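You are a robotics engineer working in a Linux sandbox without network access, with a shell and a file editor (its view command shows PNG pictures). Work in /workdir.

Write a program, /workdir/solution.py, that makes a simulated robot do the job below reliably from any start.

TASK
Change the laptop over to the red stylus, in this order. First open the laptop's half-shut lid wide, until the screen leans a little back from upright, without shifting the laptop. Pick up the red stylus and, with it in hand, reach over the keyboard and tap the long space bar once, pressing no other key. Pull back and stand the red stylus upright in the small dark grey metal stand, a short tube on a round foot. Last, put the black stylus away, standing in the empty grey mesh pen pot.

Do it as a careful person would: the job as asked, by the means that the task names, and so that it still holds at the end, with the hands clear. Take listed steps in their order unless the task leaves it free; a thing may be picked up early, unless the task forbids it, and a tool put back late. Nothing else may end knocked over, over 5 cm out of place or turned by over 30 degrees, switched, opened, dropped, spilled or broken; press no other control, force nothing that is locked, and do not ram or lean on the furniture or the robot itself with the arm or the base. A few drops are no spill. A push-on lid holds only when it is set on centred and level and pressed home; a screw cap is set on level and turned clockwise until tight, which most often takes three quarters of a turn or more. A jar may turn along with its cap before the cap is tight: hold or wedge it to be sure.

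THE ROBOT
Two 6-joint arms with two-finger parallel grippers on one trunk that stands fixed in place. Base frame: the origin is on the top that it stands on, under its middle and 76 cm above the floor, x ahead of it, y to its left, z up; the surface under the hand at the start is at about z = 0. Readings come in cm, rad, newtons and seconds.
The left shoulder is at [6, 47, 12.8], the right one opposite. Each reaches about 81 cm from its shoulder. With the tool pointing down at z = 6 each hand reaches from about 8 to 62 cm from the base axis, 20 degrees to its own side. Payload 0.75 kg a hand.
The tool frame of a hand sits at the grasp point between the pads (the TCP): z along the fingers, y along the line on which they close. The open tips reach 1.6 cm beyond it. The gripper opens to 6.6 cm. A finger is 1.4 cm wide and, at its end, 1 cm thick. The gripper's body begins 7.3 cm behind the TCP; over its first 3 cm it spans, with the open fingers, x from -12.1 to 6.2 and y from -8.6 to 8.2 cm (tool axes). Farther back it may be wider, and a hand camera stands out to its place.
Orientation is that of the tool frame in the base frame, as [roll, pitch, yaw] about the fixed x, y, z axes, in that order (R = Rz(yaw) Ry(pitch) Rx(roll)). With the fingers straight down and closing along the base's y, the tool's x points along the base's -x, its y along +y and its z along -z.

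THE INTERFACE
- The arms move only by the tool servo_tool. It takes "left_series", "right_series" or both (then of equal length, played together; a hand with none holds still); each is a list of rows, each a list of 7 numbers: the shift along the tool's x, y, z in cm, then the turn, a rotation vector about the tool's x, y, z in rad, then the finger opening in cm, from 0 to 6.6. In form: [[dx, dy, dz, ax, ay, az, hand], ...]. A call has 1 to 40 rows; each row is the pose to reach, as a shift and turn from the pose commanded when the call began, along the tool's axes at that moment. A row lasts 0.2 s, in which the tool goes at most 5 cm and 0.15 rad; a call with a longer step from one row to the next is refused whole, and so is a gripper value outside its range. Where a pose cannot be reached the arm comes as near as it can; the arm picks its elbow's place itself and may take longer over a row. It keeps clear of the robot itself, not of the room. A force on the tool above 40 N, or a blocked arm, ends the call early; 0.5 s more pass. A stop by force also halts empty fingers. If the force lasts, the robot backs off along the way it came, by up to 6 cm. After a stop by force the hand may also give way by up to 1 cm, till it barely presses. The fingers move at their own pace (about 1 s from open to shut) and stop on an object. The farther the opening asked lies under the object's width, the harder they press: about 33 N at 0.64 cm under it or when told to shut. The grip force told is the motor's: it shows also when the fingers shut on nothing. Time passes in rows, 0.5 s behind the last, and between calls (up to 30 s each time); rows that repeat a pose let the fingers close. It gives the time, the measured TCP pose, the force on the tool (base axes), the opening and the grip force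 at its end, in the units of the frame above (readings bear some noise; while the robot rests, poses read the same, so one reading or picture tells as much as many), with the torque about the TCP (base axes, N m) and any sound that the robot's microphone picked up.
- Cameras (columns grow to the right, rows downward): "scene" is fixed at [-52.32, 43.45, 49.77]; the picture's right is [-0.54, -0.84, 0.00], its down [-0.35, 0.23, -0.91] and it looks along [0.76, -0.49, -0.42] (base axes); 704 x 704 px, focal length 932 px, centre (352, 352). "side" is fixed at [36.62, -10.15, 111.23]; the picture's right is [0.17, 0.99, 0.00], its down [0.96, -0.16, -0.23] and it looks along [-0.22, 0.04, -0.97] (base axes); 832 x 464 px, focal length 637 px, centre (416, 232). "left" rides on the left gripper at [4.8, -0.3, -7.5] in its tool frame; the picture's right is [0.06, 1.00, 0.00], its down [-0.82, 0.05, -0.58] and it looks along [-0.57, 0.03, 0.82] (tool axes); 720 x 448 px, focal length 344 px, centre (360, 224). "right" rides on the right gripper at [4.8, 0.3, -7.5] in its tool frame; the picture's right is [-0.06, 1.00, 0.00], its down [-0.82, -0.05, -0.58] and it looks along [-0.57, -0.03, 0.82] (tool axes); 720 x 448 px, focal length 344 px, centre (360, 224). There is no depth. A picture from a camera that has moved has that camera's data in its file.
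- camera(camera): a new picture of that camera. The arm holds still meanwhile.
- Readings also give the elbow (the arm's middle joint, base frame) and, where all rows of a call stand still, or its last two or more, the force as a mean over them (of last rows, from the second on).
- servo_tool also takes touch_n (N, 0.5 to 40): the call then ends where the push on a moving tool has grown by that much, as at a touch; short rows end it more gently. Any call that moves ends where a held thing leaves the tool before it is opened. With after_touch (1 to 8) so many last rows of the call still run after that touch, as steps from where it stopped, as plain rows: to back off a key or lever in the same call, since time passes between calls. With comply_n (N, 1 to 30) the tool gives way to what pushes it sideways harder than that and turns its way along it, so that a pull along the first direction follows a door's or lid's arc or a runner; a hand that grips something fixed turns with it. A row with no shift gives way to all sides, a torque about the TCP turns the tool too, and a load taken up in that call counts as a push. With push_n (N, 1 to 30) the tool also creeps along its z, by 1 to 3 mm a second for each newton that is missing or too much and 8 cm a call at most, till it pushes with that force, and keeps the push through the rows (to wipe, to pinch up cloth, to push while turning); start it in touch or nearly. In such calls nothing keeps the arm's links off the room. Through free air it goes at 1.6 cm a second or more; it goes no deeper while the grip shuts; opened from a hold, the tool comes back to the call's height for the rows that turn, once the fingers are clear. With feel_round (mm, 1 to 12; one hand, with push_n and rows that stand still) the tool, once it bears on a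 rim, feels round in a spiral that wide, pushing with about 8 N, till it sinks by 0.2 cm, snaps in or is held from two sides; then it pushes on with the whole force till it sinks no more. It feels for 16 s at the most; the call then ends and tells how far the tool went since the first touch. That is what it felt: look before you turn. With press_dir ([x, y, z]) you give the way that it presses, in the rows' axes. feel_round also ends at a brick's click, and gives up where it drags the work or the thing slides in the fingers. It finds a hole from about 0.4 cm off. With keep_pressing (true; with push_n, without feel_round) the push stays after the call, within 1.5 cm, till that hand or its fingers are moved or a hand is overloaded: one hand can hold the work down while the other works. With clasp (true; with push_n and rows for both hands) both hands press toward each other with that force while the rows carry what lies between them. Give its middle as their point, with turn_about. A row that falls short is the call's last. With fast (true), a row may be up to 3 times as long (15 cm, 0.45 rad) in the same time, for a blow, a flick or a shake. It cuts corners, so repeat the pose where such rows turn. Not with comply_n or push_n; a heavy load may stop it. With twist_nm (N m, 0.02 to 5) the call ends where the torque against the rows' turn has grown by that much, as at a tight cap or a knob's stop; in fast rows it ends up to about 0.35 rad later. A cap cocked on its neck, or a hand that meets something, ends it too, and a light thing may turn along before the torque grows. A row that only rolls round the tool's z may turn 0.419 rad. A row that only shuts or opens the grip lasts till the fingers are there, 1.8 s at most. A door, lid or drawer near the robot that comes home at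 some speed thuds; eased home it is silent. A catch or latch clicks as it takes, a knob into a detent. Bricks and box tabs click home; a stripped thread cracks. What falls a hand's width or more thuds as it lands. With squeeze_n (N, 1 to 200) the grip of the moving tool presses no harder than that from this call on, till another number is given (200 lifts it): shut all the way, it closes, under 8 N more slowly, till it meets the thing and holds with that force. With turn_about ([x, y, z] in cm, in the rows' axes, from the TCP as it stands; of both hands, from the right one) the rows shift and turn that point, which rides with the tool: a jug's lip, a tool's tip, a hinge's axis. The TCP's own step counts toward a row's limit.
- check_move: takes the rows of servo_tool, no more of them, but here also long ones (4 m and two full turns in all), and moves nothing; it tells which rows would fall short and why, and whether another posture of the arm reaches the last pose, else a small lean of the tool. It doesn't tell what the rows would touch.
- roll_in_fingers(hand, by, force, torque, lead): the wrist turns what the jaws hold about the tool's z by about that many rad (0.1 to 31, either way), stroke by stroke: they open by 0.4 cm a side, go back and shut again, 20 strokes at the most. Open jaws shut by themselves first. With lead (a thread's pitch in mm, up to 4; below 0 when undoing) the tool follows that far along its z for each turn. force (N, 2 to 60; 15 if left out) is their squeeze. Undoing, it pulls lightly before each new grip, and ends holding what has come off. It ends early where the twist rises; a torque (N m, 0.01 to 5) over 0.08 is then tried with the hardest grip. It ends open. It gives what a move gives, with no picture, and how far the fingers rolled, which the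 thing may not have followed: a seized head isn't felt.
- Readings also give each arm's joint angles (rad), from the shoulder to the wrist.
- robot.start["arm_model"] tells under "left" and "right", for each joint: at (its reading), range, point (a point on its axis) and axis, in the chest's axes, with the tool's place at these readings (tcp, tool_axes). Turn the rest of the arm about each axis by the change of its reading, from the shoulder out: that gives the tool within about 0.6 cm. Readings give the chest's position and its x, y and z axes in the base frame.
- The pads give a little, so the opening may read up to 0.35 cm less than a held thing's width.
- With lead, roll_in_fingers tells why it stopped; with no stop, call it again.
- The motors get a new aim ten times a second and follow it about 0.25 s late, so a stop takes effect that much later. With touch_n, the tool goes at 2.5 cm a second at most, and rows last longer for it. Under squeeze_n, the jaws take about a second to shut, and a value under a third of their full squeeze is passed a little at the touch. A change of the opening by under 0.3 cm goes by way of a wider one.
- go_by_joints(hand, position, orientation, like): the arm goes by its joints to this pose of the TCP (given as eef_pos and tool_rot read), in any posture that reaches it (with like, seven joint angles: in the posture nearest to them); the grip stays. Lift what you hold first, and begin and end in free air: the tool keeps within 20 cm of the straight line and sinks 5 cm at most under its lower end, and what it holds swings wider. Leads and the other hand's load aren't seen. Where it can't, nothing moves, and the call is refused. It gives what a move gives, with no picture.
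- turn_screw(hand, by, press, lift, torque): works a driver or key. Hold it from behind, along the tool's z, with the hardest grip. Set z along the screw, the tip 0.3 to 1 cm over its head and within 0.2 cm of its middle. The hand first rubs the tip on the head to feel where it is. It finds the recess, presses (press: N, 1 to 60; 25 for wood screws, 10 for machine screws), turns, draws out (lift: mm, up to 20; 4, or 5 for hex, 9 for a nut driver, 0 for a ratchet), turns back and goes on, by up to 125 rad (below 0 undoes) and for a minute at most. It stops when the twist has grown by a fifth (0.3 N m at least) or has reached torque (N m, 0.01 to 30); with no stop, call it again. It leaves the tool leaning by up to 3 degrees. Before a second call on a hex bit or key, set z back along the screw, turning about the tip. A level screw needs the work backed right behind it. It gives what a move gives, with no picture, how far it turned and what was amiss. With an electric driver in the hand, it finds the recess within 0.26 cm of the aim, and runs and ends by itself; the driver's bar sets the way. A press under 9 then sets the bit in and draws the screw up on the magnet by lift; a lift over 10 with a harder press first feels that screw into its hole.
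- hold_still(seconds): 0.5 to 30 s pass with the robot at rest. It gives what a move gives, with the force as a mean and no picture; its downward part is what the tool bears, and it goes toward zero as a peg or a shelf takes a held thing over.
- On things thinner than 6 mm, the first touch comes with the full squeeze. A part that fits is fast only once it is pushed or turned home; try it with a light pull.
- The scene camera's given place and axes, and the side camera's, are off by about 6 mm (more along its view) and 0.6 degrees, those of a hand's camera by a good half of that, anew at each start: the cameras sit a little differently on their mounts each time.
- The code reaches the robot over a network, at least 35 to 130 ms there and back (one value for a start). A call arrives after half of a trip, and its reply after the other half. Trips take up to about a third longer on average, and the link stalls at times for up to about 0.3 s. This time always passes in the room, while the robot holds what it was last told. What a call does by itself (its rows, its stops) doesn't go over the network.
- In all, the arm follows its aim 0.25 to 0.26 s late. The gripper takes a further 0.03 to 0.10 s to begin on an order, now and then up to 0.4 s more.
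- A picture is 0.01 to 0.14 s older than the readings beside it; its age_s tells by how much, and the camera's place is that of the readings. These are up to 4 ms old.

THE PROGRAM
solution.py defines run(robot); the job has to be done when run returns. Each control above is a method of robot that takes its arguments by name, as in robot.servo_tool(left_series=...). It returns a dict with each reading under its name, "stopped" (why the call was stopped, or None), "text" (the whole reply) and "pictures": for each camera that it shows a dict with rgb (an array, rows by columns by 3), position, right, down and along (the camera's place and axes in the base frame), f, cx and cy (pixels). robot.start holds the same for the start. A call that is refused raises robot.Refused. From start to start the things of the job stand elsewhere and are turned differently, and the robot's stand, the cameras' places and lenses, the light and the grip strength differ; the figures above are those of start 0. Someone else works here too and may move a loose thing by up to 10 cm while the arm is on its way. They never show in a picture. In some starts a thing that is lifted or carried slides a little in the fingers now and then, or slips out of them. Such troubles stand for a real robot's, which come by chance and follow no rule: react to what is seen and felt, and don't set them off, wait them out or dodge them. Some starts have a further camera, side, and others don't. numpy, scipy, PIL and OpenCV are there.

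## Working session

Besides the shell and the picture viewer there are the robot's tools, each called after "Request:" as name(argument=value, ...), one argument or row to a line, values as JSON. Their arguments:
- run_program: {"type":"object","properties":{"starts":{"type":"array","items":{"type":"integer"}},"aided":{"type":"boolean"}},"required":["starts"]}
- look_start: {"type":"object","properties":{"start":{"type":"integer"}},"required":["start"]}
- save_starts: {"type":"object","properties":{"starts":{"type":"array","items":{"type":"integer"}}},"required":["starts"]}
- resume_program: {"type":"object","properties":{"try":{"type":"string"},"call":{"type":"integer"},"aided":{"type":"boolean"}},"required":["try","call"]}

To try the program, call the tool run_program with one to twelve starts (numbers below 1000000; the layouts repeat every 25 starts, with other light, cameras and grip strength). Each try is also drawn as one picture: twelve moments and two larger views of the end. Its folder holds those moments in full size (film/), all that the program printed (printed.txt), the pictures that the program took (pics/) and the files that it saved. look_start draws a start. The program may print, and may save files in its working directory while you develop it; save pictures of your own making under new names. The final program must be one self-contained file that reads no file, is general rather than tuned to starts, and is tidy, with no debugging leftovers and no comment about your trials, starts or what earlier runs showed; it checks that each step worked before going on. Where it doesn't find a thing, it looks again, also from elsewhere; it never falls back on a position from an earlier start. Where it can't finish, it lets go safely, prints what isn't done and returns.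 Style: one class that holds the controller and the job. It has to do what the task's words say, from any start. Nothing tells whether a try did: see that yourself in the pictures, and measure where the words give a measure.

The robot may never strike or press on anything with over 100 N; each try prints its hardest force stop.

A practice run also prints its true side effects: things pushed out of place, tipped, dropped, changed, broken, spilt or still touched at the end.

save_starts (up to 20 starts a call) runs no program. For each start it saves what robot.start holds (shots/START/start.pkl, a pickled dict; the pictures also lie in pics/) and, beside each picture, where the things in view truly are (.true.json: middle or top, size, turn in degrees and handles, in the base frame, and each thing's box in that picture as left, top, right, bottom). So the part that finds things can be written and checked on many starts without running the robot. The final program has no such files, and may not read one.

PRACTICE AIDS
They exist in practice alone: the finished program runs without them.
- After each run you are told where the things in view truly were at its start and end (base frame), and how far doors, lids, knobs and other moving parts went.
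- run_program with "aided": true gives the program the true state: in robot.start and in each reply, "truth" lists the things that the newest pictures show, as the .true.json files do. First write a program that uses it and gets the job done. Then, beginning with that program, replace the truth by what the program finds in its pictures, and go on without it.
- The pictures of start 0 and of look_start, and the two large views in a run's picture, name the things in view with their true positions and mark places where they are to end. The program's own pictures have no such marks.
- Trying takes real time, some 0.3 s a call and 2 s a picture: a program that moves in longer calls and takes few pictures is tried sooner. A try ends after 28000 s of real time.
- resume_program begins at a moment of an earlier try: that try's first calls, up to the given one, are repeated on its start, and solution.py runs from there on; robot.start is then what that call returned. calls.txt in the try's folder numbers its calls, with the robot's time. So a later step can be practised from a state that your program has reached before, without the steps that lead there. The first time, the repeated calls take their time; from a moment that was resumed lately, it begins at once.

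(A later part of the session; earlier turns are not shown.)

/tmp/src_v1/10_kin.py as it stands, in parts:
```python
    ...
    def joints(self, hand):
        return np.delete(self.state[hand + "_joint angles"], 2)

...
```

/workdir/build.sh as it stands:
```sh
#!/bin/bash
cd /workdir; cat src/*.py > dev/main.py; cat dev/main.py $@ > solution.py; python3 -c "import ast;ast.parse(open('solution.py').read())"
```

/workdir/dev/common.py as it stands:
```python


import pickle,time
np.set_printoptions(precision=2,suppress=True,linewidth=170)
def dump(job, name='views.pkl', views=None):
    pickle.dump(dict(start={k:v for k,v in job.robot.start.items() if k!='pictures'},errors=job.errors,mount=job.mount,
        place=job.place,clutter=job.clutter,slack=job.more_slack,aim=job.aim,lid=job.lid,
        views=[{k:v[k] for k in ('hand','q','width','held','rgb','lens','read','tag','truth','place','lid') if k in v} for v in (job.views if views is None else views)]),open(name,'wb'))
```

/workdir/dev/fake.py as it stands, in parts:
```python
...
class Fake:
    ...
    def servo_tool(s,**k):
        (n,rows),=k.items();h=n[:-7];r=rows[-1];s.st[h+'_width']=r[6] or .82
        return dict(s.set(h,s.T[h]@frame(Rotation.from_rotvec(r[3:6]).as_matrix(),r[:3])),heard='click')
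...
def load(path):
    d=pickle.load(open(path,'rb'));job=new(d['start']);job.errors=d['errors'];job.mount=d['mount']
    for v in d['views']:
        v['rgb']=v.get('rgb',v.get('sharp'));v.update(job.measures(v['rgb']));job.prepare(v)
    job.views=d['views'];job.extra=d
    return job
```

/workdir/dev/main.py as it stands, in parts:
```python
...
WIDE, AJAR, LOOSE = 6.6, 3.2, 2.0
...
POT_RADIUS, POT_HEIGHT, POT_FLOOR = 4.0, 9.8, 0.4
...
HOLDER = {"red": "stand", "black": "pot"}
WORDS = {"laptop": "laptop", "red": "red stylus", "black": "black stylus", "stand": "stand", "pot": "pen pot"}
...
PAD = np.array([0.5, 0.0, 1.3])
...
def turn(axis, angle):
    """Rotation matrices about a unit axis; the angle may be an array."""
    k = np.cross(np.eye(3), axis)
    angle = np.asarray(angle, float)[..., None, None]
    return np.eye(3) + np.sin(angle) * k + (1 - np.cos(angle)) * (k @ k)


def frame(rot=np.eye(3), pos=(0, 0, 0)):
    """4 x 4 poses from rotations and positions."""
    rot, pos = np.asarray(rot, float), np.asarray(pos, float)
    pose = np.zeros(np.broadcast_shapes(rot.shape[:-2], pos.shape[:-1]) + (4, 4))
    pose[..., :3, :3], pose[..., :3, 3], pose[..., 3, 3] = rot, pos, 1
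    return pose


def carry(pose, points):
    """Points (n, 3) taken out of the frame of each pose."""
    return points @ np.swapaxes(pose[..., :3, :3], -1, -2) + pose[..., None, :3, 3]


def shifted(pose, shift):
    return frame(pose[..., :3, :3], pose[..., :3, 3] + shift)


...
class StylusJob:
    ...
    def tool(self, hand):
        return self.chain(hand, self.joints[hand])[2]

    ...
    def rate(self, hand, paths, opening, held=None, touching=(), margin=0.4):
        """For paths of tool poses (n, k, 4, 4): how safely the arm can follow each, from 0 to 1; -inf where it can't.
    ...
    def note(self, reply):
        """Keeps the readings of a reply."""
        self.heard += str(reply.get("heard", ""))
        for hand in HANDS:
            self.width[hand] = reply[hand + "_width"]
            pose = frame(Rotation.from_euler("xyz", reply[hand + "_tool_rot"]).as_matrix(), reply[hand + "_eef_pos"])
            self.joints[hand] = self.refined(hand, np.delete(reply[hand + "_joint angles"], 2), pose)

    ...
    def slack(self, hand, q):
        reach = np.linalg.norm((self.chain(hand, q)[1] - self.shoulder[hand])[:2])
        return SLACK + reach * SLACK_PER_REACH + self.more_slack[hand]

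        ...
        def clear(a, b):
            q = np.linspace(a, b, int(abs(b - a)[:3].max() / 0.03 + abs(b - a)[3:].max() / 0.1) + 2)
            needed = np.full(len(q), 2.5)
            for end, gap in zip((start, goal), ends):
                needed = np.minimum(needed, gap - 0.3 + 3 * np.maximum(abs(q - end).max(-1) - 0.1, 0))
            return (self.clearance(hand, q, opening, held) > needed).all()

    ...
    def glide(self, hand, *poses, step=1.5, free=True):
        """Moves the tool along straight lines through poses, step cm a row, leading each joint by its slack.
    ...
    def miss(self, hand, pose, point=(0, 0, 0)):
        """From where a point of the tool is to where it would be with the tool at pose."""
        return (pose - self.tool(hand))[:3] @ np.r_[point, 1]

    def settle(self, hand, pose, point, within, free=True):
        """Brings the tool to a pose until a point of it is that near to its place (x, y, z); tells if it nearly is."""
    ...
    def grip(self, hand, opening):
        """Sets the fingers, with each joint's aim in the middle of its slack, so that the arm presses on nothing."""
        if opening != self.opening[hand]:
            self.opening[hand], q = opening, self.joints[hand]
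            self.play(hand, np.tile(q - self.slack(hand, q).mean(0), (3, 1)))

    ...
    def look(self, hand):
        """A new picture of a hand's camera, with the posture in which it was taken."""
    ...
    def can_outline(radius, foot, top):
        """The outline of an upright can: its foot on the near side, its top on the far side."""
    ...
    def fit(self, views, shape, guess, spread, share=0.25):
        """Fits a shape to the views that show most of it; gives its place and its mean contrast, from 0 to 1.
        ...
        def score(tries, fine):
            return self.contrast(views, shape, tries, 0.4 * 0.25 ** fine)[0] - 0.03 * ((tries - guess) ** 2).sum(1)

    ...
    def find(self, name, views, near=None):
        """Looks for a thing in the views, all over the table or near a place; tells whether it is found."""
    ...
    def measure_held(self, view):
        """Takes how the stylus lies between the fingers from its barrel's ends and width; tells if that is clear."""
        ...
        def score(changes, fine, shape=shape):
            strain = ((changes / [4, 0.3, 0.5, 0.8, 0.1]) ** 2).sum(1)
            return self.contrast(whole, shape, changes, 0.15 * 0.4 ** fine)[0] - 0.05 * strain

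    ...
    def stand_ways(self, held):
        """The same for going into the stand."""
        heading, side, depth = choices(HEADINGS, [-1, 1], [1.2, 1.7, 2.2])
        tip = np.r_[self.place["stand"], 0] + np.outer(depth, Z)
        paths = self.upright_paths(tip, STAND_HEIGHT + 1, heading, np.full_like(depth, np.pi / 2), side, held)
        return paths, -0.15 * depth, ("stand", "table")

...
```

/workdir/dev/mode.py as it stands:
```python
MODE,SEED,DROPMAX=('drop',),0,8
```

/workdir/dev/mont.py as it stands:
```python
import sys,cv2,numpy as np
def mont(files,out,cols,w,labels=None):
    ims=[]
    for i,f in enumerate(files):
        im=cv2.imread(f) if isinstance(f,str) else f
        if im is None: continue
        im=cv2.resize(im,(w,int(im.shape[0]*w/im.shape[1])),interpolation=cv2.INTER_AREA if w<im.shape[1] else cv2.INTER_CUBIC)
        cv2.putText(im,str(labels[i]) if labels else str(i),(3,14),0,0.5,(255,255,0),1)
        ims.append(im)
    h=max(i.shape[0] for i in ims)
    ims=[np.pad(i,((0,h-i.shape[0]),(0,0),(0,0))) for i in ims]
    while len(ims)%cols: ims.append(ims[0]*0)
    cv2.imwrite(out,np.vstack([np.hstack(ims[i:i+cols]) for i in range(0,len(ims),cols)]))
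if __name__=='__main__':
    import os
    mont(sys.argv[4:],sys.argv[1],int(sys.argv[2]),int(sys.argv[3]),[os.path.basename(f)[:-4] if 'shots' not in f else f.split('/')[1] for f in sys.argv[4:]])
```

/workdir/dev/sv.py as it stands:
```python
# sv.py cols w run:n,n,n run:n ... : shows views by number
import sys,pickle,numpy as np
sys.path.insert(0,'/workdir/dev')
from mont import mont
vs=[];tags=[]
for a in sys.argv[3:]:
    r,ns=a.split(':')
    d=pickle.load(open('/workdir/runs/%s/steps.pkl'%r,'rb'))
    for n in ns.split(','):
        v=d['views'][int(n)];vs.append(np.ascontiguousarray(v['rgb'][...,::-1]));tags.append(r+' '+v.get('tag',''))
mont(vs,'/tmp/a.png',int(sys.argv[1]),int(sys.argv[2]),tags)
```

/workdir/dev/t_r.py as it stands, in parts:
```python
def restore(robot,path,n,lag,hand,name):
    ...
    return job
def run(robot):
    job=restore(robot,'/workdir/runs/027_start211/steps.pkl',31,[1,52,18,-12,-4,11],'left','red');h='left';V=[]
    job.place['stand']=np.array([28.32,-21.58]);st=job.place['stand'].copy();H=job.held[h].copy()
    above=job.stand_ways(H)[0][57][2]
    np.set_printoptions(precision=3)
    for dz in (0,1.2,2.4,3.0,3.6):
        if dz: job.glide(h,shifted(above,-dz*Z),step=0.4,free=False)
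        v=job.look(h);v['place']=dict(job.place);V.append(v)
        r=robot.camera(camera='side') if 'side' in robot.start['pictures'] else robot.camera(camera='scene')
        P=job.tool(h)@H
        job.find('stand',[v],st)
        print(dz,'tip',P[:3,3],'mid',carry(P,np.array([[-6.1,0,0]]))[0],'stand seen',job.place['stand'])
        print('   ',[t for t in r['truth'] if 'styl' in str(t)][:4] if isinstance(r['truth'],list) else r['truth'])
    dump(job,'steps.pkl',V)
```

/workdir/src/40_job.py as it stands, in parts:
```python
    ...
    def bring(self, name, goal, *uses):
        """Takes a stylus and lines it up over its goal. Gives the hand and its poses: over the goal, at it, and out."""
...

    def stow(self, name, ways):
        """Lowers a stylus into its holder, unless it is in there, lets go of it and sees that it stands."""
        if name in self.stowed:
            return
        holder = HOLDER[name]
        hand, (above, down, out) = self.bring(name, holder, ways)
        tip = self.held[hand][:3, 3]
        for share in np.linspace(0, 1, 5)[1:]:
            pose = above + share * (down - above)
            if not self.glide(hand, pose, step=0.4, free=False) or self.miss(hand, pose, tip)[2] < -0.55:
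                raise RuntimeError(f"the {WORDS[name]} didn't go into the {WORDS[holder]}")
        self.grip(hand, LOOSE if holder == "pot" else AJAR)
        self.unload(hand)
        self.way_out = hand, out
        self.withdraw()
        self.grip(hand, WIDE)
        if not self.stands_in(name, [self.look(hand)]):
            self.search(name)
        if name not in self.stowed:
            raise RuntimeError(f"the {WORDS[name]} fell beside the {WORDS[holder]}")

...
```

Request:
resume_program(
  try="027_start211",
  call=190,
  aided=true,
)

```text
start 211: the program ran to its end; ended at 244 s after 19 calls; force stops 0; side effects: spare stylus is still touched; picture: runs/028_start211/film.png
truly, at the start (base frame, cm): laptop lid middle [47.2, 10.2, 7.8], turned to 35.0 degrees (shut 0.0, open 105.0); stylus middle [12.8, -2.0, 0.5], turned -121.0 degrees; space bar middle [44.5, 12.3, 1.1], slid to -0.0 (shut 0.0, open 0.1); stylus stand top [28.9, -21.7, 0.8], turned -21.0 degrees; stylus middle [12.8, 14.6, 0.5], turned 142.0 degrees; pens top [46.8, -21.6, 0.4], turned -55.0 degrees; stylus stand middle [28.9, -21.7, 2.5], turned -21.0 degrees; trackpad middle [38.5, 9.4, 0.8], slid to -0.0 (shut 0.0, open 0.1); computer mouse middle [17.5, -26.0, 1.9], turned 6.0 degrees; left alt key middle [44.0, 18.0, 1.1], slid to -0.0 (shut 0.0, open 0.1); pen pot middle [46.8, -21.6, 4.9], turned -55.0 degrees; fn key middle [43.8, 19.9, 1.1], slid to -0.0 (shut 0.0, open 0.1); right alt key middle [45.0, 6.6, 1.1], slid to -0.0 (shut 0.0, open 0.1); left ctrl key middle [43.6, 22.3, 1.1], slid to -0.0 (shut 0.0, open 0.1); letter c key middle [46.2, 14.9, 1.1], slid to -0.0 (shut 0.0, open 0.1); letter v key middle [46.4, 13.0, 1.1], slid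 to -0.0 (shut 0.0, open 0.1)
truly, at the end (base frame, cm): laptop lid middle [59.1, 11.2, 11.7], turned to 103.5 degrees (shut 0.0, open 105.0); stylus middle [29.0, -21.7, 8.5], turned -167.0 degrees; space bar middle [44.5, 12.3, 1.1], slid to -0.0 (shut 0.0, open 0.1); stylus stand top [28.9, -21.7, 0.8], turned -21.0 degrees; stylus middle [12.8, 14.6, 0.5], turned 142.0 degrees; pens top [46.8, -21.6, 0.4], turned -55.0 degrees; stylus stand middle [28.9, -21.7, 2.5], turned -21.0 degrees; computer mouse middle [17.5, -26.0, 1.9], turned 6.0 degrees; pen pot middle [46.8, -21.6, 4.9], turned -55.0 degrees; memory card middle [24.2, -36.5, 0.1], turned -20.0 degrees; right arrow key middle [45.3, -2.9, 1.1], slid to -0.0 (shut 0.0, open 0.1); down arrow key middle [45.2, -1.0, 1.1], slid to -0.0 (shut 0.0, open 0.1); up arrow key middle [46.1, -0.9, 1.1], slid to -0.0 (shut 0.0, open 0.1); right shift key middle [47.6, -1.5, 1.1], slid to -0.0 (shut 0.0, open 0.1); left arrow key middle [45.0, 0.9, 1.1], slid to -0.0 (shut 0.0, open 0.1); mug middle [38.0, -46.0, 5.3], turned 115.0 degrees
truly, parts that move: laptop lid turns from 0 (shut) to 105 (open) degrees: 35 at the start, 35 to 103.5 on the way, 103.5 at the end; space bar slides from 0 (shut) to 1 (open) mm: -0 at the start, -0 to -0 on the way, -0 at the end; trackpad slides from 0 (shut) to 1 (open) mm: -0 at the start, -0 to -0 on the way, -0 at the end; left alt key slides from 0 (shut) to 1 (open) mm: -0 at the start, -0 to -0 on the way, -0 at the end; fn key slides from 0 (shut) to 1 (open) mm: -0 at the start, -0 to -0 on the way, -0 at the end; right alt key slides from 0 (shut) to 1 (open) mm: -0 at the start, -0 to -0 on the way, -0 at the end; left ctrl key slides from 0 (shut) to 1 (open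) mm: -0 at the start, -0 to -0 on the way, -0 at the end; letter c key slides from 0 (shut) to 1 (open) mm: -0 at the start, -0 to -0 on the way, -0 at the end
size': [12.2, 1.4, 0.9], 'yaw': 142.0, 'tilt': 3, 'foot_top_z': [0.0, 1.0]}, {'name': 'stylus stand', 'centre': [28.9, -21.7, 2.5], 'size': [4.8, 4.8, 5.0], 'yaw': -21.0, 'tilt': 0, 'foot_top_z': [0.0, 5.0]}]
1.2 tip [ 28.495 -21.443   4.646] mid [ 28.493 -21.494  10.746] stand seen [ 28.196 -21.566]
    [{'name': 'stylus', 'centre': [29.1, -21.7, 10.7], 'size': [12.2, 1.4, 0.9], 'yaw': -166.0, 'tilt': 90, 'foot_top_z': [4.6, 16.8]}, {'name': 'stylus stand', 'top': [28.9, -21.7, 0.8], 'size': [1.9, 1.9], 'yaw': -21.0}, {'name': 'stylus', 'centre': [12.8, 14.6, 0.5], 'size': [12.2, 1.4, 0.9], 'yaw': 142.0, 'tilt': 3, 'foot_top_z': [0.0, 1.0]}, {'name': 'stylus stand', 'centre': [28.9, -21.7, 2.5], 'size': [4.8, 4.8, 5.0], 'yaw': -21.0, 'tilt': 0, 'foot_top_z': [0.0, 5.0]}]
2.4 tip [ 28.356 -21.302   3.352] mid [ 28.367 -21.377   9.452] stand seen [ 28.346 -21.587]
    [{'name': 'stylus', 'centre': [29.0, -21.6, 9.4], 'size': [12.2, 1.4, 0.9], 'yaw': -89.0, 'tilt': 90, 'foot_top_z': [3.3, 15.5]}, {'name': 'stylus stand', 'top': [28.9, -21.7, 0.8], 'size': [1.9, 1.9], 'yaw': -21.0}, {'name': 'stylus', 'centre': [12.8, 14.6, 0.5], 'size': [12.2, 1.4, 0.9], 'yaw': 142.0, 'tilt': 3, 'foot_top_z': [0.0, 1.0]}, {'name': 'stylus stand', 'centre': [28.9, -21.7, 2.5], 'size': [4.8, 4.8, 5.0], 'yaw': -21.0, 'tilt': 0, 'foot_top_z': [0.0, 5.0]}]
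3.0 tip [ 28.381 -21.297   2.91 ] mid [ 28.383 -21.349   9.01 ] stand seen [ 28.35  -21.575]
    [{'name': 'stylus', 'centre': [29.0, -21.6, 9.0], 'size': [12.2, 1.4, 0.9], 'yaw': 166.0, 'tilt': 90, 'foot_top_z': [2.9, 15.1]}, {'name': 'stylus stand', 'top': [28.9, -21.7, 0.8], 'size': [1.9, 1.9], 'yaw': -21.0}, {'name': 'stylus', 'centre': [12.8, 14.6, 0.5], 'size': [12.2, 1.4, 0.9], 'yaw': 142.0, 'tilt': 3, 'foot_top_z': [0.0, 1.0]}, {'name': 'stylus stand', 'centre': [28.9, -21.7, 2.5], 'size': [4.8, 4.8, 5.0], 'yaw': -21.0, 'tilt': 0, 'foot_top_z': [0.0, 5.0]}]
3.6 tip [ 28.428 -21.434   2.413] mid [ 28.417 -21.49    8.513] stand seen [ 28.414 -21.57 ]
    [{'name': 'stylus', 'centre': [29.0, -21.7, 8.5], 'size': [12.2, 1.4, 0.9], 'yaw': -167.0, 'tilt': 90, 'foot_top_z': [2.4, 14.6]}, {'name': 'stylus stand', 'top': [28.9, -21.7, 0.8], 'size': [1.9, 1.9], 'yaw': -21.0}, {'name': 'stylus', 'centre': [12.8, 14.6, 0.5], 'size': [12.2, 1.4, 0.9], 'yaw': 142.0, 'tilt': 3, 'foot_top_z': [0.0, 1.0]}, {'name': 'stylus stand', 'centre': [28.9, -21.7, 2.5], 'size': [4.8, 4.8, 5.0], 'yaw': -21.0, 'tilt': 0, 'foot_top_z': [0.0, 5.0]}]
```

```bash
cd /workdir; python3 - <<'E'
s=open('dev/t_r.py').read()
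s=s[:s.index('def run(robot):')]
open('dev/t_r.py','w').write(s)
open('dev/t_r1.py','w').write('''
def run(robot):
    job=restore(robot,'/workdir/runs/027_start211/steps.pkl',31,[1,52,18,-12,-4,11],'left','red');h='left'
    job.place['stand']=np.array([28.32,-21.58]);f=open('log.txt','w');rng=np.random.default_rng(1)
    def L(*a): print(*a,file=f,flush=True)
    def tipz(): return (job.tool(h)@job.held[h])[2,3]
    def down(above,low,aside=0):
        for share in np.linspace(0,1,5)[1:]:
            pose=shifted(above+share*(low-above),aside)
            if pose[2,3]>job.tool(h)[2,3]-0.3: continue
            if not job.glide(h,pose,step=.4,free=False) or job.miss(h,pose,job.held[h][:3,3])[2]<-.55: return False
        return True
    for trial in range(30):
        kind=['peck','stir','feel'][trial%3]
        if trial%3==0: a=rng.uniform(0,6.3);e=rng.uniform(.25,.55)*np.array([np.cos(a),np.sin(a),0])
        above=job.stand_ways(job.held[h])[0][57][2]
        job.glide(h,shifted(job.tool(h),(6.3-tipz())*Z));job.glide(h,above)
        v=job.look(h);job.measure_held(v);job.find('stand',[v],job.place['stand']);st=job.place['stand'].copy()
        above,low=shifted(job.stand_ways(job.held[h])[0][57][2:4],e)
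        job.settle(h,above,job.held[h][:3,3],(.12,.12,.3))
        ok=down(above,low);hist=['%.2f'%tipz()];n=0
        if not ok and kind=='peck':
            for k in range(8):
                aside=0.25*turn(Z,k*2.4)@X
                level=shifted(above,(min(tipz()+.7,6)-6)*Z)
                job.glide(h,shifted(job.tool(h),0.7*Z),shifted(level,aside),step=.4,free=False)
                ok=down(above,low,aside);hist.append('%.2f'%tipz())
                if ok: break
        elif not ok and kind=='stir':
            for k in range(4):
                level=shifted(above,(tipz()-.5-6)*Z);z=tipz()
                job.glide(h,*[shifted(level,0.35*np.sin(t/2+1e-3)**.5*turn(Z,t*2+k)@X) for t in np.linspace(.2,6.2,24)],level,step=1,free=False)
                hist.append('s%.2f'%tipz())
                ok=down(above,low);hist.append('%.2f'%tipz())
                if ok: break
        elif not ok:
            r=robot.servo_tool(left_series=[[0]*7]*3,push_n=6,feel_round=6,press_dir=job.held[h][:3,0].tolist())
            job.note(r);job.aim[h]=job.joints[h]-job.slack(h,job.joints[h]).mean(0);hist.append('f%.2f'%tipz());ok=tipz()<3
            hist.append(repr(r['stopped'])+' '+r['text'].split('\\n')[0][:200])
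        L(trial,kind,e[:2],ok,*hist,'stand',st,'held',job.held[h][:3,3])
''')
E
./build.sh dev/common.py dev/t_r.py dev/t_r1.py; cd dev; python3 sv.py 2 720 027_start208:35,36,37 027_start209:32,33 027_start225:35,36,39
```

```text
(no output)
```

Request:
resume_program(
  try="027_start211",
  call=190,
)

```text
start 211: the program ran to its end; ended at 1354 s after 528 calls; force stops 7, the hardest at 40 N; side effects: spare stylus is still touched; picture: runs/029_start211/film.png
truly, at the start (base frame, cm): laptop lid middle [47.2, 10.2, 7.8], turned to 35.0 degrees (shut 0.0, open 105.0); stylus middle [12.8, -2.0, 0.5], turned -121.0 degrees; space bar middle [44.5, 12.3, 1.1], slid to -0.0 (shut 0.0, open 0.1); stylus stand top [28.9, -21.7, 0.8], turned -21.0 degrees; stylus middle [12.8, 14.6, 0.5], turned 142.0 degrees; pens top [46.8, -21.6, 0.4], turned -55.0 degrees; stylus stand middle [28.9, -21.7, 2.5], turned -21.0 degrees; trackpad middle [38.5, 9.4, 0.8], slid to -0.0 (shut 0.0, open 0.1); computer mouse middle [17.5, -26.0, 1.9], turned 6.0 degrees; left alt key middle [44.0, 18.0, 1.1], slid to -0.0 (shut 0.0, open 0.1); pen pot middle [46.8, -21.6, 4.9], turned -55.0 degrees; fn key middle [43.8, 19.9, 1.1], slid to -0.0 (shut 0.0, open 0.1); right alt key middle [45.0, 6.6, 1.1], slid to -0.0 (shut 0.0, open 0.1); left ctrl key middle [43.6, 22.3, 1.1], slid to -0.0 (shut 0.0, open 0.1); letter c key middle [46.2, 14.9, 1.1], slid to -0.0 (shut 0.0, open 0.1); letter v key middle [46.4, 13.0, 1.1], slid to -0.0 (shut 0.0, open 0.1)
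truly, at the end (base frame, cm): laptop lid middle [59.1, 11.2, 11.7], turned to 103.5 degrees (shut 0.0, open 105.0); stylus middle [25.6, -23.4, 12.5], turned 114.0 degrees; space bar middle [44.5, 12.3, 1.1], slid to -0.0 (shut 0.0, open 0.1); stylus stand top [24.8, -22.9, 0.8], turned -11.0 degrees; stylus middle [12.8, 14.6, 0.5], turned 142.0 degrees; pens top [46.8, -21.6, 0.4], turned -55.0 degrees; stylus stand middle [24.8, -22.9, 2.5], turned -11.0 degrees; computer mouse middle [17.5, -26.0, 1.9], turned 6.0 degrees; memory card middle [24.2, -36.5, 0.1], turned -20.0 degrees; pen pot middle [46.8, -21.6, 4.9], turned -55.0 degrees; mug middle [38.0, -46.0, 5.3], turned 115.0 degrees; right arrow key middle [45.3, -2.9, 1.1], slid to -0.0 (shut 0.0, open 0.1); down arrow key middle [45.2, -1.0, 1.1], slid to -0.0 (shut 0.0, open 0.1); coaster middle [38.8, -47.6, 0.3], turned -90.0 degrees; up arrow key middle [46.1, -0.9, 1.1], slid to -0.0 (shut 0.0, open 0.1); left arrow key middle [45.0, 0.9, 1.1], slid to -0.0 (shut 0.0, open 0.1)
truly, parts that move: laptop lid turns from 0 (shut) to 105 (open) degrees: 35 at the start, 35 to 103.5 on the way, 103.5 at the end; space bar slides from 0 (shut) to 1 (open) mm: -0 at the start, -0 to -0 on the way, -0 at the end; trackpad slides from 0 (shut) to 1 (open) mm: -0 at the start, -0 to -0 on the way, -0 at the end; left alt key slides from 0 (shut) to 1 (open) mm: -0 at the start, -0 to -0 on the way, -0 at the end; fn key slides from 0 (shut) to 1 (open) mm: -0 at the start, -0 to -0 on the way, -0 at the end; right alt key slides from 0 (shut) to 1 (open) mm: -0 at the start, -0 to -0 on the way, -0 at the end; left ctrl key slides from 0 (shut) to 1 (open) mm: -0 at the start, -0 to -0 on the way, -0 at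 the end; letter c key slides from 0 (shut) to 1 (open) mm: -0 at the start, -0 to -0 on the way, -0 at the end
```

```bash
cd /workdir; cat runs/029*/log.txt | cut -c1-330
```

```text
0 peck [-0.53 -0.04] True 5.12 0.97 stand [ 28.34 -21.57] held [-5.17  0.02  4.44]
1 stir [-0.53 -0.04] True 5.15 s4.48 1.14 stand [ 27.87 -21.47] held [-5.21 -0.    4.27]
2 feel [-0.53 -0.04] False 5.19 f4.80 None clock: 296.9 stand [ 27.19 -21.56] held [-5.2   0.01  4.25]
3 peck [0.33 0.42] True 0.96 stand [ 27.23 -21.6 ] held [-5.    0.1   3.91]
4 stir [0.33 0.42] True 0.92 stand [ 26.99 -21.1 ] held [-5.    0.01  3.74]
5 feel [0.33 0.42] False 2.46 f3.76 None clock: 355.4 stand [ 26.99 -20.02] held [-5.07  0.02  2.96]
6 peck [-0.14  0.35] False 1.95 2.52 2.54 2.67 2.54 2.59 2.61 2.55 2.64 stand [ 27.55 -19.99] held [-5.04 -0.    2.95]
7 stir [-0.14  0.35] False 3.14 s3.29 3.01 s3.52 3.07 s2.94 3.09 s2.95 3.08 stand [ 27.28 -20.35] held [-5.03  0.01  2.71]
8 feel [-0.14  0.35] False 3.32 f4.74 None clock: 493.1 stand [ 26.98 -20.42] held [-5.01 -0.    2.7 ]
9 peck [ 0.18 -0.33] False 4.83 3.10 2.98 3.18 3.12 3.25 3.27 3.17 3.28 stand [ 26.58 -20.94] held [-5.04  0.    2.7 ]
10 stir [ 0.18 -0.33] False 5.21 s4.97 5.22 s5.06 5.15 s4.90 5.20 s4.84 5.21 stand [ 26.72 -21.37] held [-5.06 -0.    2.01]
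11 feel [ 0.18 -0.33] False 5.25 f5.41 None clock: 620.0 stand [ 26.76 -22.02] held [-5.07  0.01  2.01]
12 peck [-0.25 -0.08] False 5.34 5.22 5.03 5.27 5.31 5.37 5.32 5.33 5.39 stand [ 24.73 -22.59] held [-5.09 -0.    2.01]
13 stir [-0.25 -0.08] False 5.39 s5.40 5.36 s5.36 5.45 s5.30 5.48 s5.31 5.47 stand [ 24.15 -22.86] held [-5.12  0.01  1.93]
14 feel [-0.25 -0.08] False 5.71 f7.26 None clock: 756.0 stand [ 24.07 -22.9 ] held [-5.14  0.02  1.94]
15 peck [ 0.01 -0.41] False 5.49 5.44 5.51 5.45 5.46 5.40 5.41 5.40 5.40 stand [ 24.04 -22.94] held [-5.16  0.02  1.95]
16 stir [ 0.01 -0.41] False 5.66 s5.49 5.69 s5.52 5.69 s5.48 5.66 s5.59 5.64 stand [ 24.22 -22.91] held [-5.14 -0.    1.88]
17 feel [ 0.01 -0.41] False 5.95 f6.68 None clock: 871.4 stand [ 24.21 -22.91] held [-5.15  0.02  1.77]
18 peck [-0.24  0.43] False 5.93 5.99 5.93 5.90 5.97 5.92 5.98 5.96 5.88 stand [ 24.22 -22.96] held [-5.15  0.01  1.76]
19 stir [-0.24  0.43] False 6.10 s5.89 6.23 s6.20 6.19 s5.88 6.11 s5.93 6.17 stand [ 24.25 -22.89] held [-5.17  0.01  1.77]
20 feel [-0.24  0.43] False 6.09 f6.88 None clock: 986.5 stand [ 24.23 -22.91] held [-5.17  0.01  1.77]
21 peck [-0.13  0.36] False 6.13 6.10 6.09 6.05 6.07 6.03 6.15 6.09 6.11 stand [ 24.27 -22.92] held [-5.17  0.01  1.77]
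22 stir [-0.13  0.36] False 6.11 s5.91 6.03 s6.42 6.20 s5.88 6.12 s5.86 6.20 stand [ 24.23 -22.92] held [-5.18  0.01  1.77]
23 feel [-0.13  0.36] False 6.08 f6.18 None clock: 1111.5 stand [ 24.24 -22.91] held [-5.18  0.01  1.77]
24 peck [0.25 0.28] False 6.12 6.12 6.08 6.13 6.12 6.14 6.09 6.14 6.13 stand [ 24.22 -22.93] held [-5.2   0.01  1.77]
25 stir [0.25 0.28] False 6.15 s5.89 6.11 s6.38 6.17 s5.92 6.10 s5.99 6.20 stand [ 24.24 -22.92] held [-5.21  0.01  1.79]
26 feel [0.25 0.28] False 6.01 f6.68 None clock: 1237.3 stand [ 24.23 -22.91] held [-5.21  0.02  1.78]
27 peck [0.09 0.32] False 6.11 6.04 6.12 6.09 6.00 6.04 6.07 6.03 6.09 stand [ 24.21 -22.91] held [-5.21  0.02  1.78]
28 stir [0.09 0.32] False 6.10 s5.93 6.08 s6.06 6.11 s5.93 6.10 s5.91 6.05 stand [ 24.24 -22.92] held [-5.22  0.01  1.79]
29 feel [0.09 0.32] False 6.07 f6.56 None clock: 1353.6 stand [ 24.25 -22.9 ] held [-5.22  0.01  1.79]
```

View /tmp/a.png

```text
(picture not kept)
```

```bash
cd /workdir; cp -r src dev/src_v3
python3 - <<'E'
p='src/40_job.py';s=open(p).read()
old=s[s.index('    def stow(self, name, ways):'):s.index('        self.grip(hand, LOOSE if holder == "pot" else AJAR)')]
new='''    def lower(self, hand, down, tries):
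        """Lowers the held stylus in short steps and tells whether it got down.

        Where it catches on a rim, it is eased off and tried again a little to one side after another.
        """
        tip, goal = self.held[hand][:3, 3], down
        for count in range(tries):
            height = -self.miss(hand, down, tip)[2]
            if count:
                height, goal = height + 0.7, shifted(down, (0.2 + 0.02 * count) * turn(Z, 2.4 * count) @ X)
                self.glide(hand, shifted(self.tool(hand), 0.7 * Z), shifted(goal, height * Z), step=0.4, free=False)
            steps = shifted(goal, np.outer(np.linspace(height, 0, int(height / STEP) + 2)[1:], Z))
            if all(self.glide(hand, pose, step=0.4, free=False) and self.miss(hand, pose, tip)[2] > -0.55
                   for pose in steps):
                return True
        return False

    def stow(self, name, ways):
        """Lowers a stylus into its holder, unless it is in there, lets go of it and sees that it stands."""
        if name in self.stowed:
            return
        holder = HOLDER[name]
        hand, (_, down, out) = self.bring(name, holder, ways)
        if not self.lower(hand, down, 6 if holder == "stand" else 1):
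            raise RuntimeError(f"the {WORDS[name]} didn't go into the {WORDS[holder]}")
'''
open(p,'w').write(s.replace(old,new))
open('dev/t_r1.py','w').write('''
def run(robot):
    job=restore(robot,*WHERE);h=WHERE[3];f=open('log.txt','w');rng=np.random.default_rng(SEED)
    def L(*a): print(*a,file=f,flush=True)
    def tipz(): return (job.tool(h)@job.held[h])[2,3]
    gl=job.glide;hist=[]
    def g2(hand,*p,**k):
        if len(p)==2: hist.append('%.2f%s'%(tipz(),job.miss(h,last[0],job.held[h][:3,3])[:2]))
        last[0]=p[-1];return gl(hand,*p,**k)
    last=[None];job.glide=g2
    for trial in range(14):
        a=rng.uniform(0,6.3);e=rng.uniform(0,.5)*np.array([np.cos(a),np.sin(a),0])
        job.glide(h,shifted(job.tool(h),(7-tipz())*Z),step=.6);job.glide(h,job.stand_ways(job.held[h])[0][PLAN][2])
        v=job.look(h);job.measure_held(v);job.find('stand',[v],job.place['stand']);st=job.place['stand'].copy()
        paths,_,touch=job.stand_ways(job.held[h])
        if job.rate(h,paths[PLAN][None,1:],LOOSE,job.held[h],touch,margin=.1)[0]<0: L('no room');break
        above,low=shifted(paths[PLAN][2:4],e)
        job.settle(h,above,job.held[h][:3,3],(.12,.12,.3));hist.clear()
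        ok=job.lower(h,low,6)
        L(trial,e[:2],ok,*hist,'end %.2f'%tipz(),'stand',st,'held',job.held[h][:3,3],'%.1f'%np.degrees(np.arcsin(job.held[h][2,0])))
''')
open('dev/mode.py','w').write("\nSTEP,SEED,PLAN,WHERE=0.6,2,57,('/workdir/runs/027_start211/steps.pkl',31,[1,52,18,-12,-4,11],'left','red')\n")
E
./build.sh dev/common.py dev/mode.py dev/t_r.py dev/t_r1.py
```

```text
(no output)
```

Request:
resume_program(
  try="027_start211",
  call=190,
)

```text
start 211: the program ran to its end; ended at 546 s after 254 calls; force stops 0; side effects: spare stylus is still touched; picture: runs/030_start211/film.png
truly, at the start (base frame, cm): laptop lid middle [47.2, 10.2, 7.8], turned to 35.0 degrees (shut 0.0, open 105.0); stylus middle [12.8, -2.0, 0.5], turned -121.0 degrees; space bar middle [44.5, 12.3, 1.1], slid to -0.0 (shut 0.0, open 0.1); stylus stand top [28.9, -21.7, 0.8], turned -21.0 degrees; stylus middle [12.8, 14.6, 0.5], turned 142.0 degrees; pens top [46.8, -21.6, 0.4], turned -55.0 degrees; stylus stand middle [28.9, -21.7, 2.5], turned -21.0 degrees; trackpad middle [38.5, 9.4, 0.8], slid to -0.0 (shut 0.0, open 0.1); computer mouse middle [17.5, -26.0, 1.9], turned 6.0 degrees; left alt key middle [44.0, 18.0, 1.1], slid to -0.0 (shut 0.0, open 0.1); pen pot middle [46.8, -21.6, 4.9], turned -55.0 degrees; fn key middle [43.8, 19.9, 1.1], slid to -0.0 (shut 0.0, open 0.1); right alt key middle [45.0, 6.6, 1.1], slid to -0.0 (shut 0.0, open 0.1); left ctrl key middle [43.6, 22.3, 1.1], slid to -0.0 (shut 0.0, open 0.1); letter c key middle [46.2, 14.9, 1.1], slid to -0.0 (shut 0.0, open 0.1); letter v key middle [46.4, 13.0, 1.1], slid to -0.0 (shut 0.0, open 0.1)
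truly, at the end (base frame, cm): laptop lid middle [59.1, 11.2, 11.7], turned to 103.5 degrees (shut 0.0, open 105.0); stylus middle [26.0, -20.7, 6.9], turned -86.0 degrees; space bar middle [44.5, 12.3, 1.1], slid to -0.0 (shut 0.0, open 0.1); stylus stand top [25.8, -20.7, 0.8], turned -22.0 degrees; stylus middle [12.8, 14.6, 0.5], turned 142.0 degrees; pens top [46.8, -21.6, 0.4], turned -55.0 degrees; stylus stand middle [25.8, -20.7, 2.5], turned -22.0 degrees; computer mouse middle [17.5, -26.0, 1.9], turned 6.0 degrees; memory card middle [24.2, -36.5, 0.1], turned -20.0 degrees; pen pot middle [46.8, -21.6, 4.9], turned -55.0 degrees; right arrow key middle [45.3, -2.9, 1.1], slid to -0.0 (shut 0.0, open 0.1); down arrow key middle [45.2, -1.0, 1.1], slid to -0.0 (shut 0.0, open 0.1); up arrow key middle [46.1, -0.9, 1.1], slid to -0.0 (shut 0.0, open 0.1); left arrow key middle [45.0, 0.9, 1.1], slid to -0.0 (shut 0.0, open 0.1); right shift key middle [47.6, -1.5, 1.1], slid to -0.0 (shut 0.0, open 0.1); mug middle [38.0, -46.0, 5.3], turned 115.0 degrees
truly, parts that move: laptop lid turns from 0 (shut) to 105 (open) degrees: 35 at the start, 35 to 103.5 on the way, 103.5 at the end; space bar slides from 0 (shut) to 1 (open) mm: -0 at the start, -0 to -0 on the way, -0 at the end; trackpad slides from 0 (shut) to 1 (open) mm: -0 at the start, -0 to -0 on the way, -0 at the end; left alt key slides from 0 (shut) to 1 (open) mm: -0 at the start, -0 to -0 on the way, -0 at the end; fn key slides from 0 (shut) to 1 (open) mm: -0 at the start, -0 to -0 on the way, -0 at the end; right alt key slides from 0 (shut) to 1 (open) mm: -0 at the start, -0 to -0 on the way, -0 at the end; left ctrl key slides from 0 (shut) to 1 (open) mm: -0 at the start, -0 to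 -0 on the way, -0 at the end; letter c key slides from 0 (shut) to 1 (open) mm: -0 at the start, -0 to -0 on the way, -0 at the end
```

```bash
cd /workdir; cat runs/030*/log.txt | cut -c1-330; grep -A45 'stow red' runs/027_start226/log.txt | cut -c1-120 | grep -E 'stow|approach|held|find' | head -24
```

```text
0 [-0.01  0.15] True end 1.40 stand [ 28.33 -21.57] held [-5.23  0.01  4.49] 29.4
1 [ 0.02 -0.04] True 3.52[0.01 0.11] end 0.96 stand [ 28.22 -21.47] held [-5.24  0.01  4.5 ] 29.4
2 [-0.29 -0.22] True 4.66[-0.18  0.14] 4.65[-0.14  0.2 ] 4.66[-0.04  0.34] end 1.04 stand [ 27.98 -21.43] held [-5.24  0.01  4.49] 29.3
3 [0.01 0.03] True 3.64[-0.06  0.04] end 1.23 stand [ 27.67 -21.24] held [-5.32  0.03  4.07] 26.3
4 [-0.05  0.32] True end 1.37 stand [ 27.43 -21.17] held [-5.25  0.01  4.05] 26.7
5 [-0.07 -0.03] True 3.78[0.04 0.12] end 1.49 stand [ 27.27 -20.97] held [-5.2  0.   4. ] 27.1
6 [-0.31  0.14] True 4.88[-0.04  0.04] 5.28[0.08 0.08] 5.98[0.02 0.2 ] end 1.43 stand [ 26.95 -21.07] held [-5.22  0.01  4.03] 27.0
7 [-0.28  0.15] True 3.63[-0.02  0.25] end 1.16 stand [ 26.7  -20.83] held [-5.22  0.02  3.93] 26.5
8 [ 0.34 -0.06] True 3.79[-0.07  0.09] end 1.16 stand [ 26.13 -20.65] held [-5.2   0.02  3.91] 26.6
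9 [-0.07  0.06] True end 1.15 stand [ 26.24 -20.76] held [-5.22 -0.01  3.92] 26.5
10 [-0.15  0.21] True 4.95[0.   0.18] end 1.17 stand [ 26.12 -20.74] held [-5.21 -0.01  3.9 ] 26.6
11 [ 0.3  -0.24] True 4.99[-0.03  0.18] end 1.22 stand [ 25.65 -20.52] held [-5.18 -0.01  3.85] 26.4
12 [-0.19  0.42] True end 1.22 stand [ 25.73 -20.78] held [-5.2   0.02  3.79] 25.9
13 [-0.34  0.06] True 5.30[-0.08  0.13] 4.94[-0.13  0.09] 4.94[-0.14  0.2 ] end 1.21 stand [ 25.55 -20.63] held [-5.22 -0.01  3.84] 26.0
 185  stow red stand_ways
 190    approach . -> line_up 0.64/0.64 right 104
 191    measure_held v26 -> True [ 0.2  -0.    0.01 -0.64  0.12] q0.61
 191    find stand v26 [ 17.05 -14.74] -> True [ 17.23 -14.7 ] [0.57, 0.57]
 198    measure_held v27 -> True [-0.02 -0.    0.03  0.23 -0.03] q0.61
 198    find stand v27 [ 17.23 -14.7 ] -> True [ 17.14 -14.69] [0.45, 0.45]
 203   #stow  miss [-0.01 -0.01 -0.  ] F [-2.  2.  4.] lag [ 4.  2. -3.  9.  5. -1.]
 204   #stow  miss [-0.05 -0.12  0.1 ] F [-2.  2.  4.] lag [ 1.  7. -7.  9.  3. -3.]
 205   #stow  miss [-0.14 -0.12 -0.31] F [-0.  0. 11.] lag [-4. -2. -4.  1. 10. -3.]
 206   #stow  miss [-0.21 -0.19 -1.  ] F [-2.  0. 22.] lag [ -0. -15.  -3. -21.  23.  -2.]
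 206  !! stow RuntimeError("the red stylus didn't go into the stand")
 208  stow red stand_ways
 213    approach . -> line_up 0.67/0.67 right 125
 214    measure_held v28 -> True [-0.18  0.    0.08  0.1   0.02] q0.64
 214    find stand v28 [ 17.14 -14.69] -> True [ 17.26 -14.6 ] [0.64, 0.64]
 221    measure_held v29 -> True [-0.06  0.01  0.05  0.43 -0.04] q0.61
 221    find stand v29 [ 17.26 -14.6 ] -> True [ 17.1  -14.57] [0.38, 0.38]
 225   #stow  miss [ 0.03 -0.05  0.01] F [-1.  2.  5.] lag [-0. -1. -2.  7.  1. -5.]
 226   #stow  miss [ 0.03 -0.03  0.04] F [-1.  2.  6.] lag [ 1. -0. -2.  8.  1. -4.]
 228   #stow  miss [-0.05 -0.26 -0.43] F [-1. -3. 14.] lag [  2.  -9.  -4.  -2.   7. -10.]
 229   #stow  miss [-0.46 -0.45 -1.18] F [ 1. -4. 23.] lag [ -2. -21.  -6. -13.  22.  -8.]
 229  !! stow RuntimeError("the red stylus didn't go into the stand")
 231  stow red stand_ways
 237    approach . -> line_up 0.53/0.63 right 202
```

```bash
cd /workdir; sed -i 's|int(height / STEP)|int(height / 0.6)|' src/40_job.py; ./build.sh; cd dev; nproc; cat > s1.py <<'E'
# pot measure
from fake import *
import re,glob,multiprocessing as mp
def neutral(rgb,a,b):
    red,green,blue=np.moveaxis(np.log(cv2.GaussianBlur(rgb.astype(np.float32),(0,0),.8)+4),-1,0)
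    return (255*np.clip(np.minimum((blue-green+1)/.6,(a-red+green)/b),0,1)).round().astype(np.uint8)
def one(r):
    out=[]
    try: job=load(r+'/steps.pkl');log=open(r+'/log.txt').read()
    except Exception: return out
    if 'FAULT' in log: return out
    job.lid=1.8;V=job.views
    sets=[V[:18]]+[[V[int(i)] for i in vs.split(',')] for vs in re.findall(r'find pot v([\d,]+) \[',log)]
    p0=job.extra['place']['pot']
    for vs in sets:
        for v in vs: v['n1']=neutral(v['rgb'],.55,.3);v['n2']=neutral(v['rgb'],.45,.2)
        row=[]
        for m in('grey','n1','n2'):
            sh=[(job.can_outline(POT_RADIUS,0,POT_HEIGHT),m)]
            p,q=job.fit(vs,sh,p0,[.3,.3],share=.1)
            null=max(job.fit(vs,sh,p0+d*np.array([np.cos(a),np.sin(a)]),[.3,.3],share=.1)[1] for d in(3,7) for a in range(6)) if len(vs)<5 else 0
            row+=[q,np.linalg.norm(p-p0),null]
        out.append((r.split('/')[-1],vs[0].get('tag',''),len(vs),np.array(row)))
    return out
if __name__=='__main__':
    R=sorted(r for p in('015','016','022','027') for r in glob.glob('../runs/%s_*'%p))
    rows=[x for o in mp.Pool(4).map(one,R) for x in o]
    for x in sorted(rows,key=lambda x:min(x[3][0],x[3][3]))[:14]: print(*x)
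    for sel in(True,False):
        A=np.array([x[3] for x in rows if (x[2]>5)==sel]);print(sel,len(A));print(np.percentile(A,[0,10,50,90,100],axis=0))
E
OMP_NUM_THREADS=1 python3 s1.py
```

```text
2
Still running in the background as job /tmp/bash_jobs.1000/5dbf1dfe1af3 (pid 6669).
```

```bash
cd /workdir/dev; cat > s2.py <<'E'
# gain of far solutions of measure_held over the near one
from fake import *
import re,glob,multiprocessing as mp
def one(r):
    out=[]
    try: job=load(r+'/steps.pkl');log=open(r+'/log.txt').read()
    except Exception: return out
    job.lid=1.8;V=job.views;name=None;cl=job.climb;rec=[]
    def c2(score,guess,*a,**k):
        x=cl(score,guess,*a,**k);rec.append((x,score(x[None],1)[0]));return x
    job.climb=c2;prev=None
    for m in re.finditer(r'pick (\w+) \.|measure_held v(\d+) -> \w+ (\[.*?\])?',log):
        if m.group(1): name=m.group(1);continue
        v=V[int(m.group(2))];job.carried=name
        if v['held'][0,0]>0 or not m.group(3): continue
        # the stored pose is the one after the measurement: undo it
        c=np.array(m.group(3).strip('[]').split(),float)/[1,1,1,57,57];H=v['held']
        for _ in range(4):
            piv=carry(np.linalg.inv(H),PAD[None])[0,0]*X;rot=turn(Y,c[3])@turn(Z,c[4])
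            H=v['held']@np.linalg.inv(frame(rot,piv+c[:3]*[0,1,1]+(c[0]-piv[0])*rot[:,0]))
        v['held']=H;rec.clear();job.measure_held(v)
        best=max(rec,key=lambda x:x[1])
        if abs(best[0][0]-rec[0][0][0])>.4 or abs(best[0][3]-rec[0][0][3])>.05 or abs(best[0][0])>.6: out.append((r.split('/')[-1],name,v['tag'],'near',rec[0][0]*[1,1,1,57,57],'%.2f'%rec[0][1],'best',best[0]*[1,1,1,57,57],'%.2f'%best[1]))
    return out
if __name__=='__main__':
    R=sorted(r for p in('022','025','026','027') for r in glob.glob('../runs/%s_*'%p))
    for o in mp.Pool(4).map(one,R):
        for x in o: print(*x)
E
OMP_NUM_THREADS=1 python3 s2.py
```

```text
Still running in the background as job /tmp/bash_jobs.1000/1074f1869220 (pid 6700).
```

```bash
ps aux | grep -E 's[12].py' | head -12; free -g; cat /tmp/bash_jobs.1000/5dbf1dfe1af3/std* /tmp/bash_jobs.1000/1074f1869220/std*
```

```text
               total        used        free      shared  buff/cache   available
Mem:               3           3           0           0           0           0
Swap:              0           0           0
2
```

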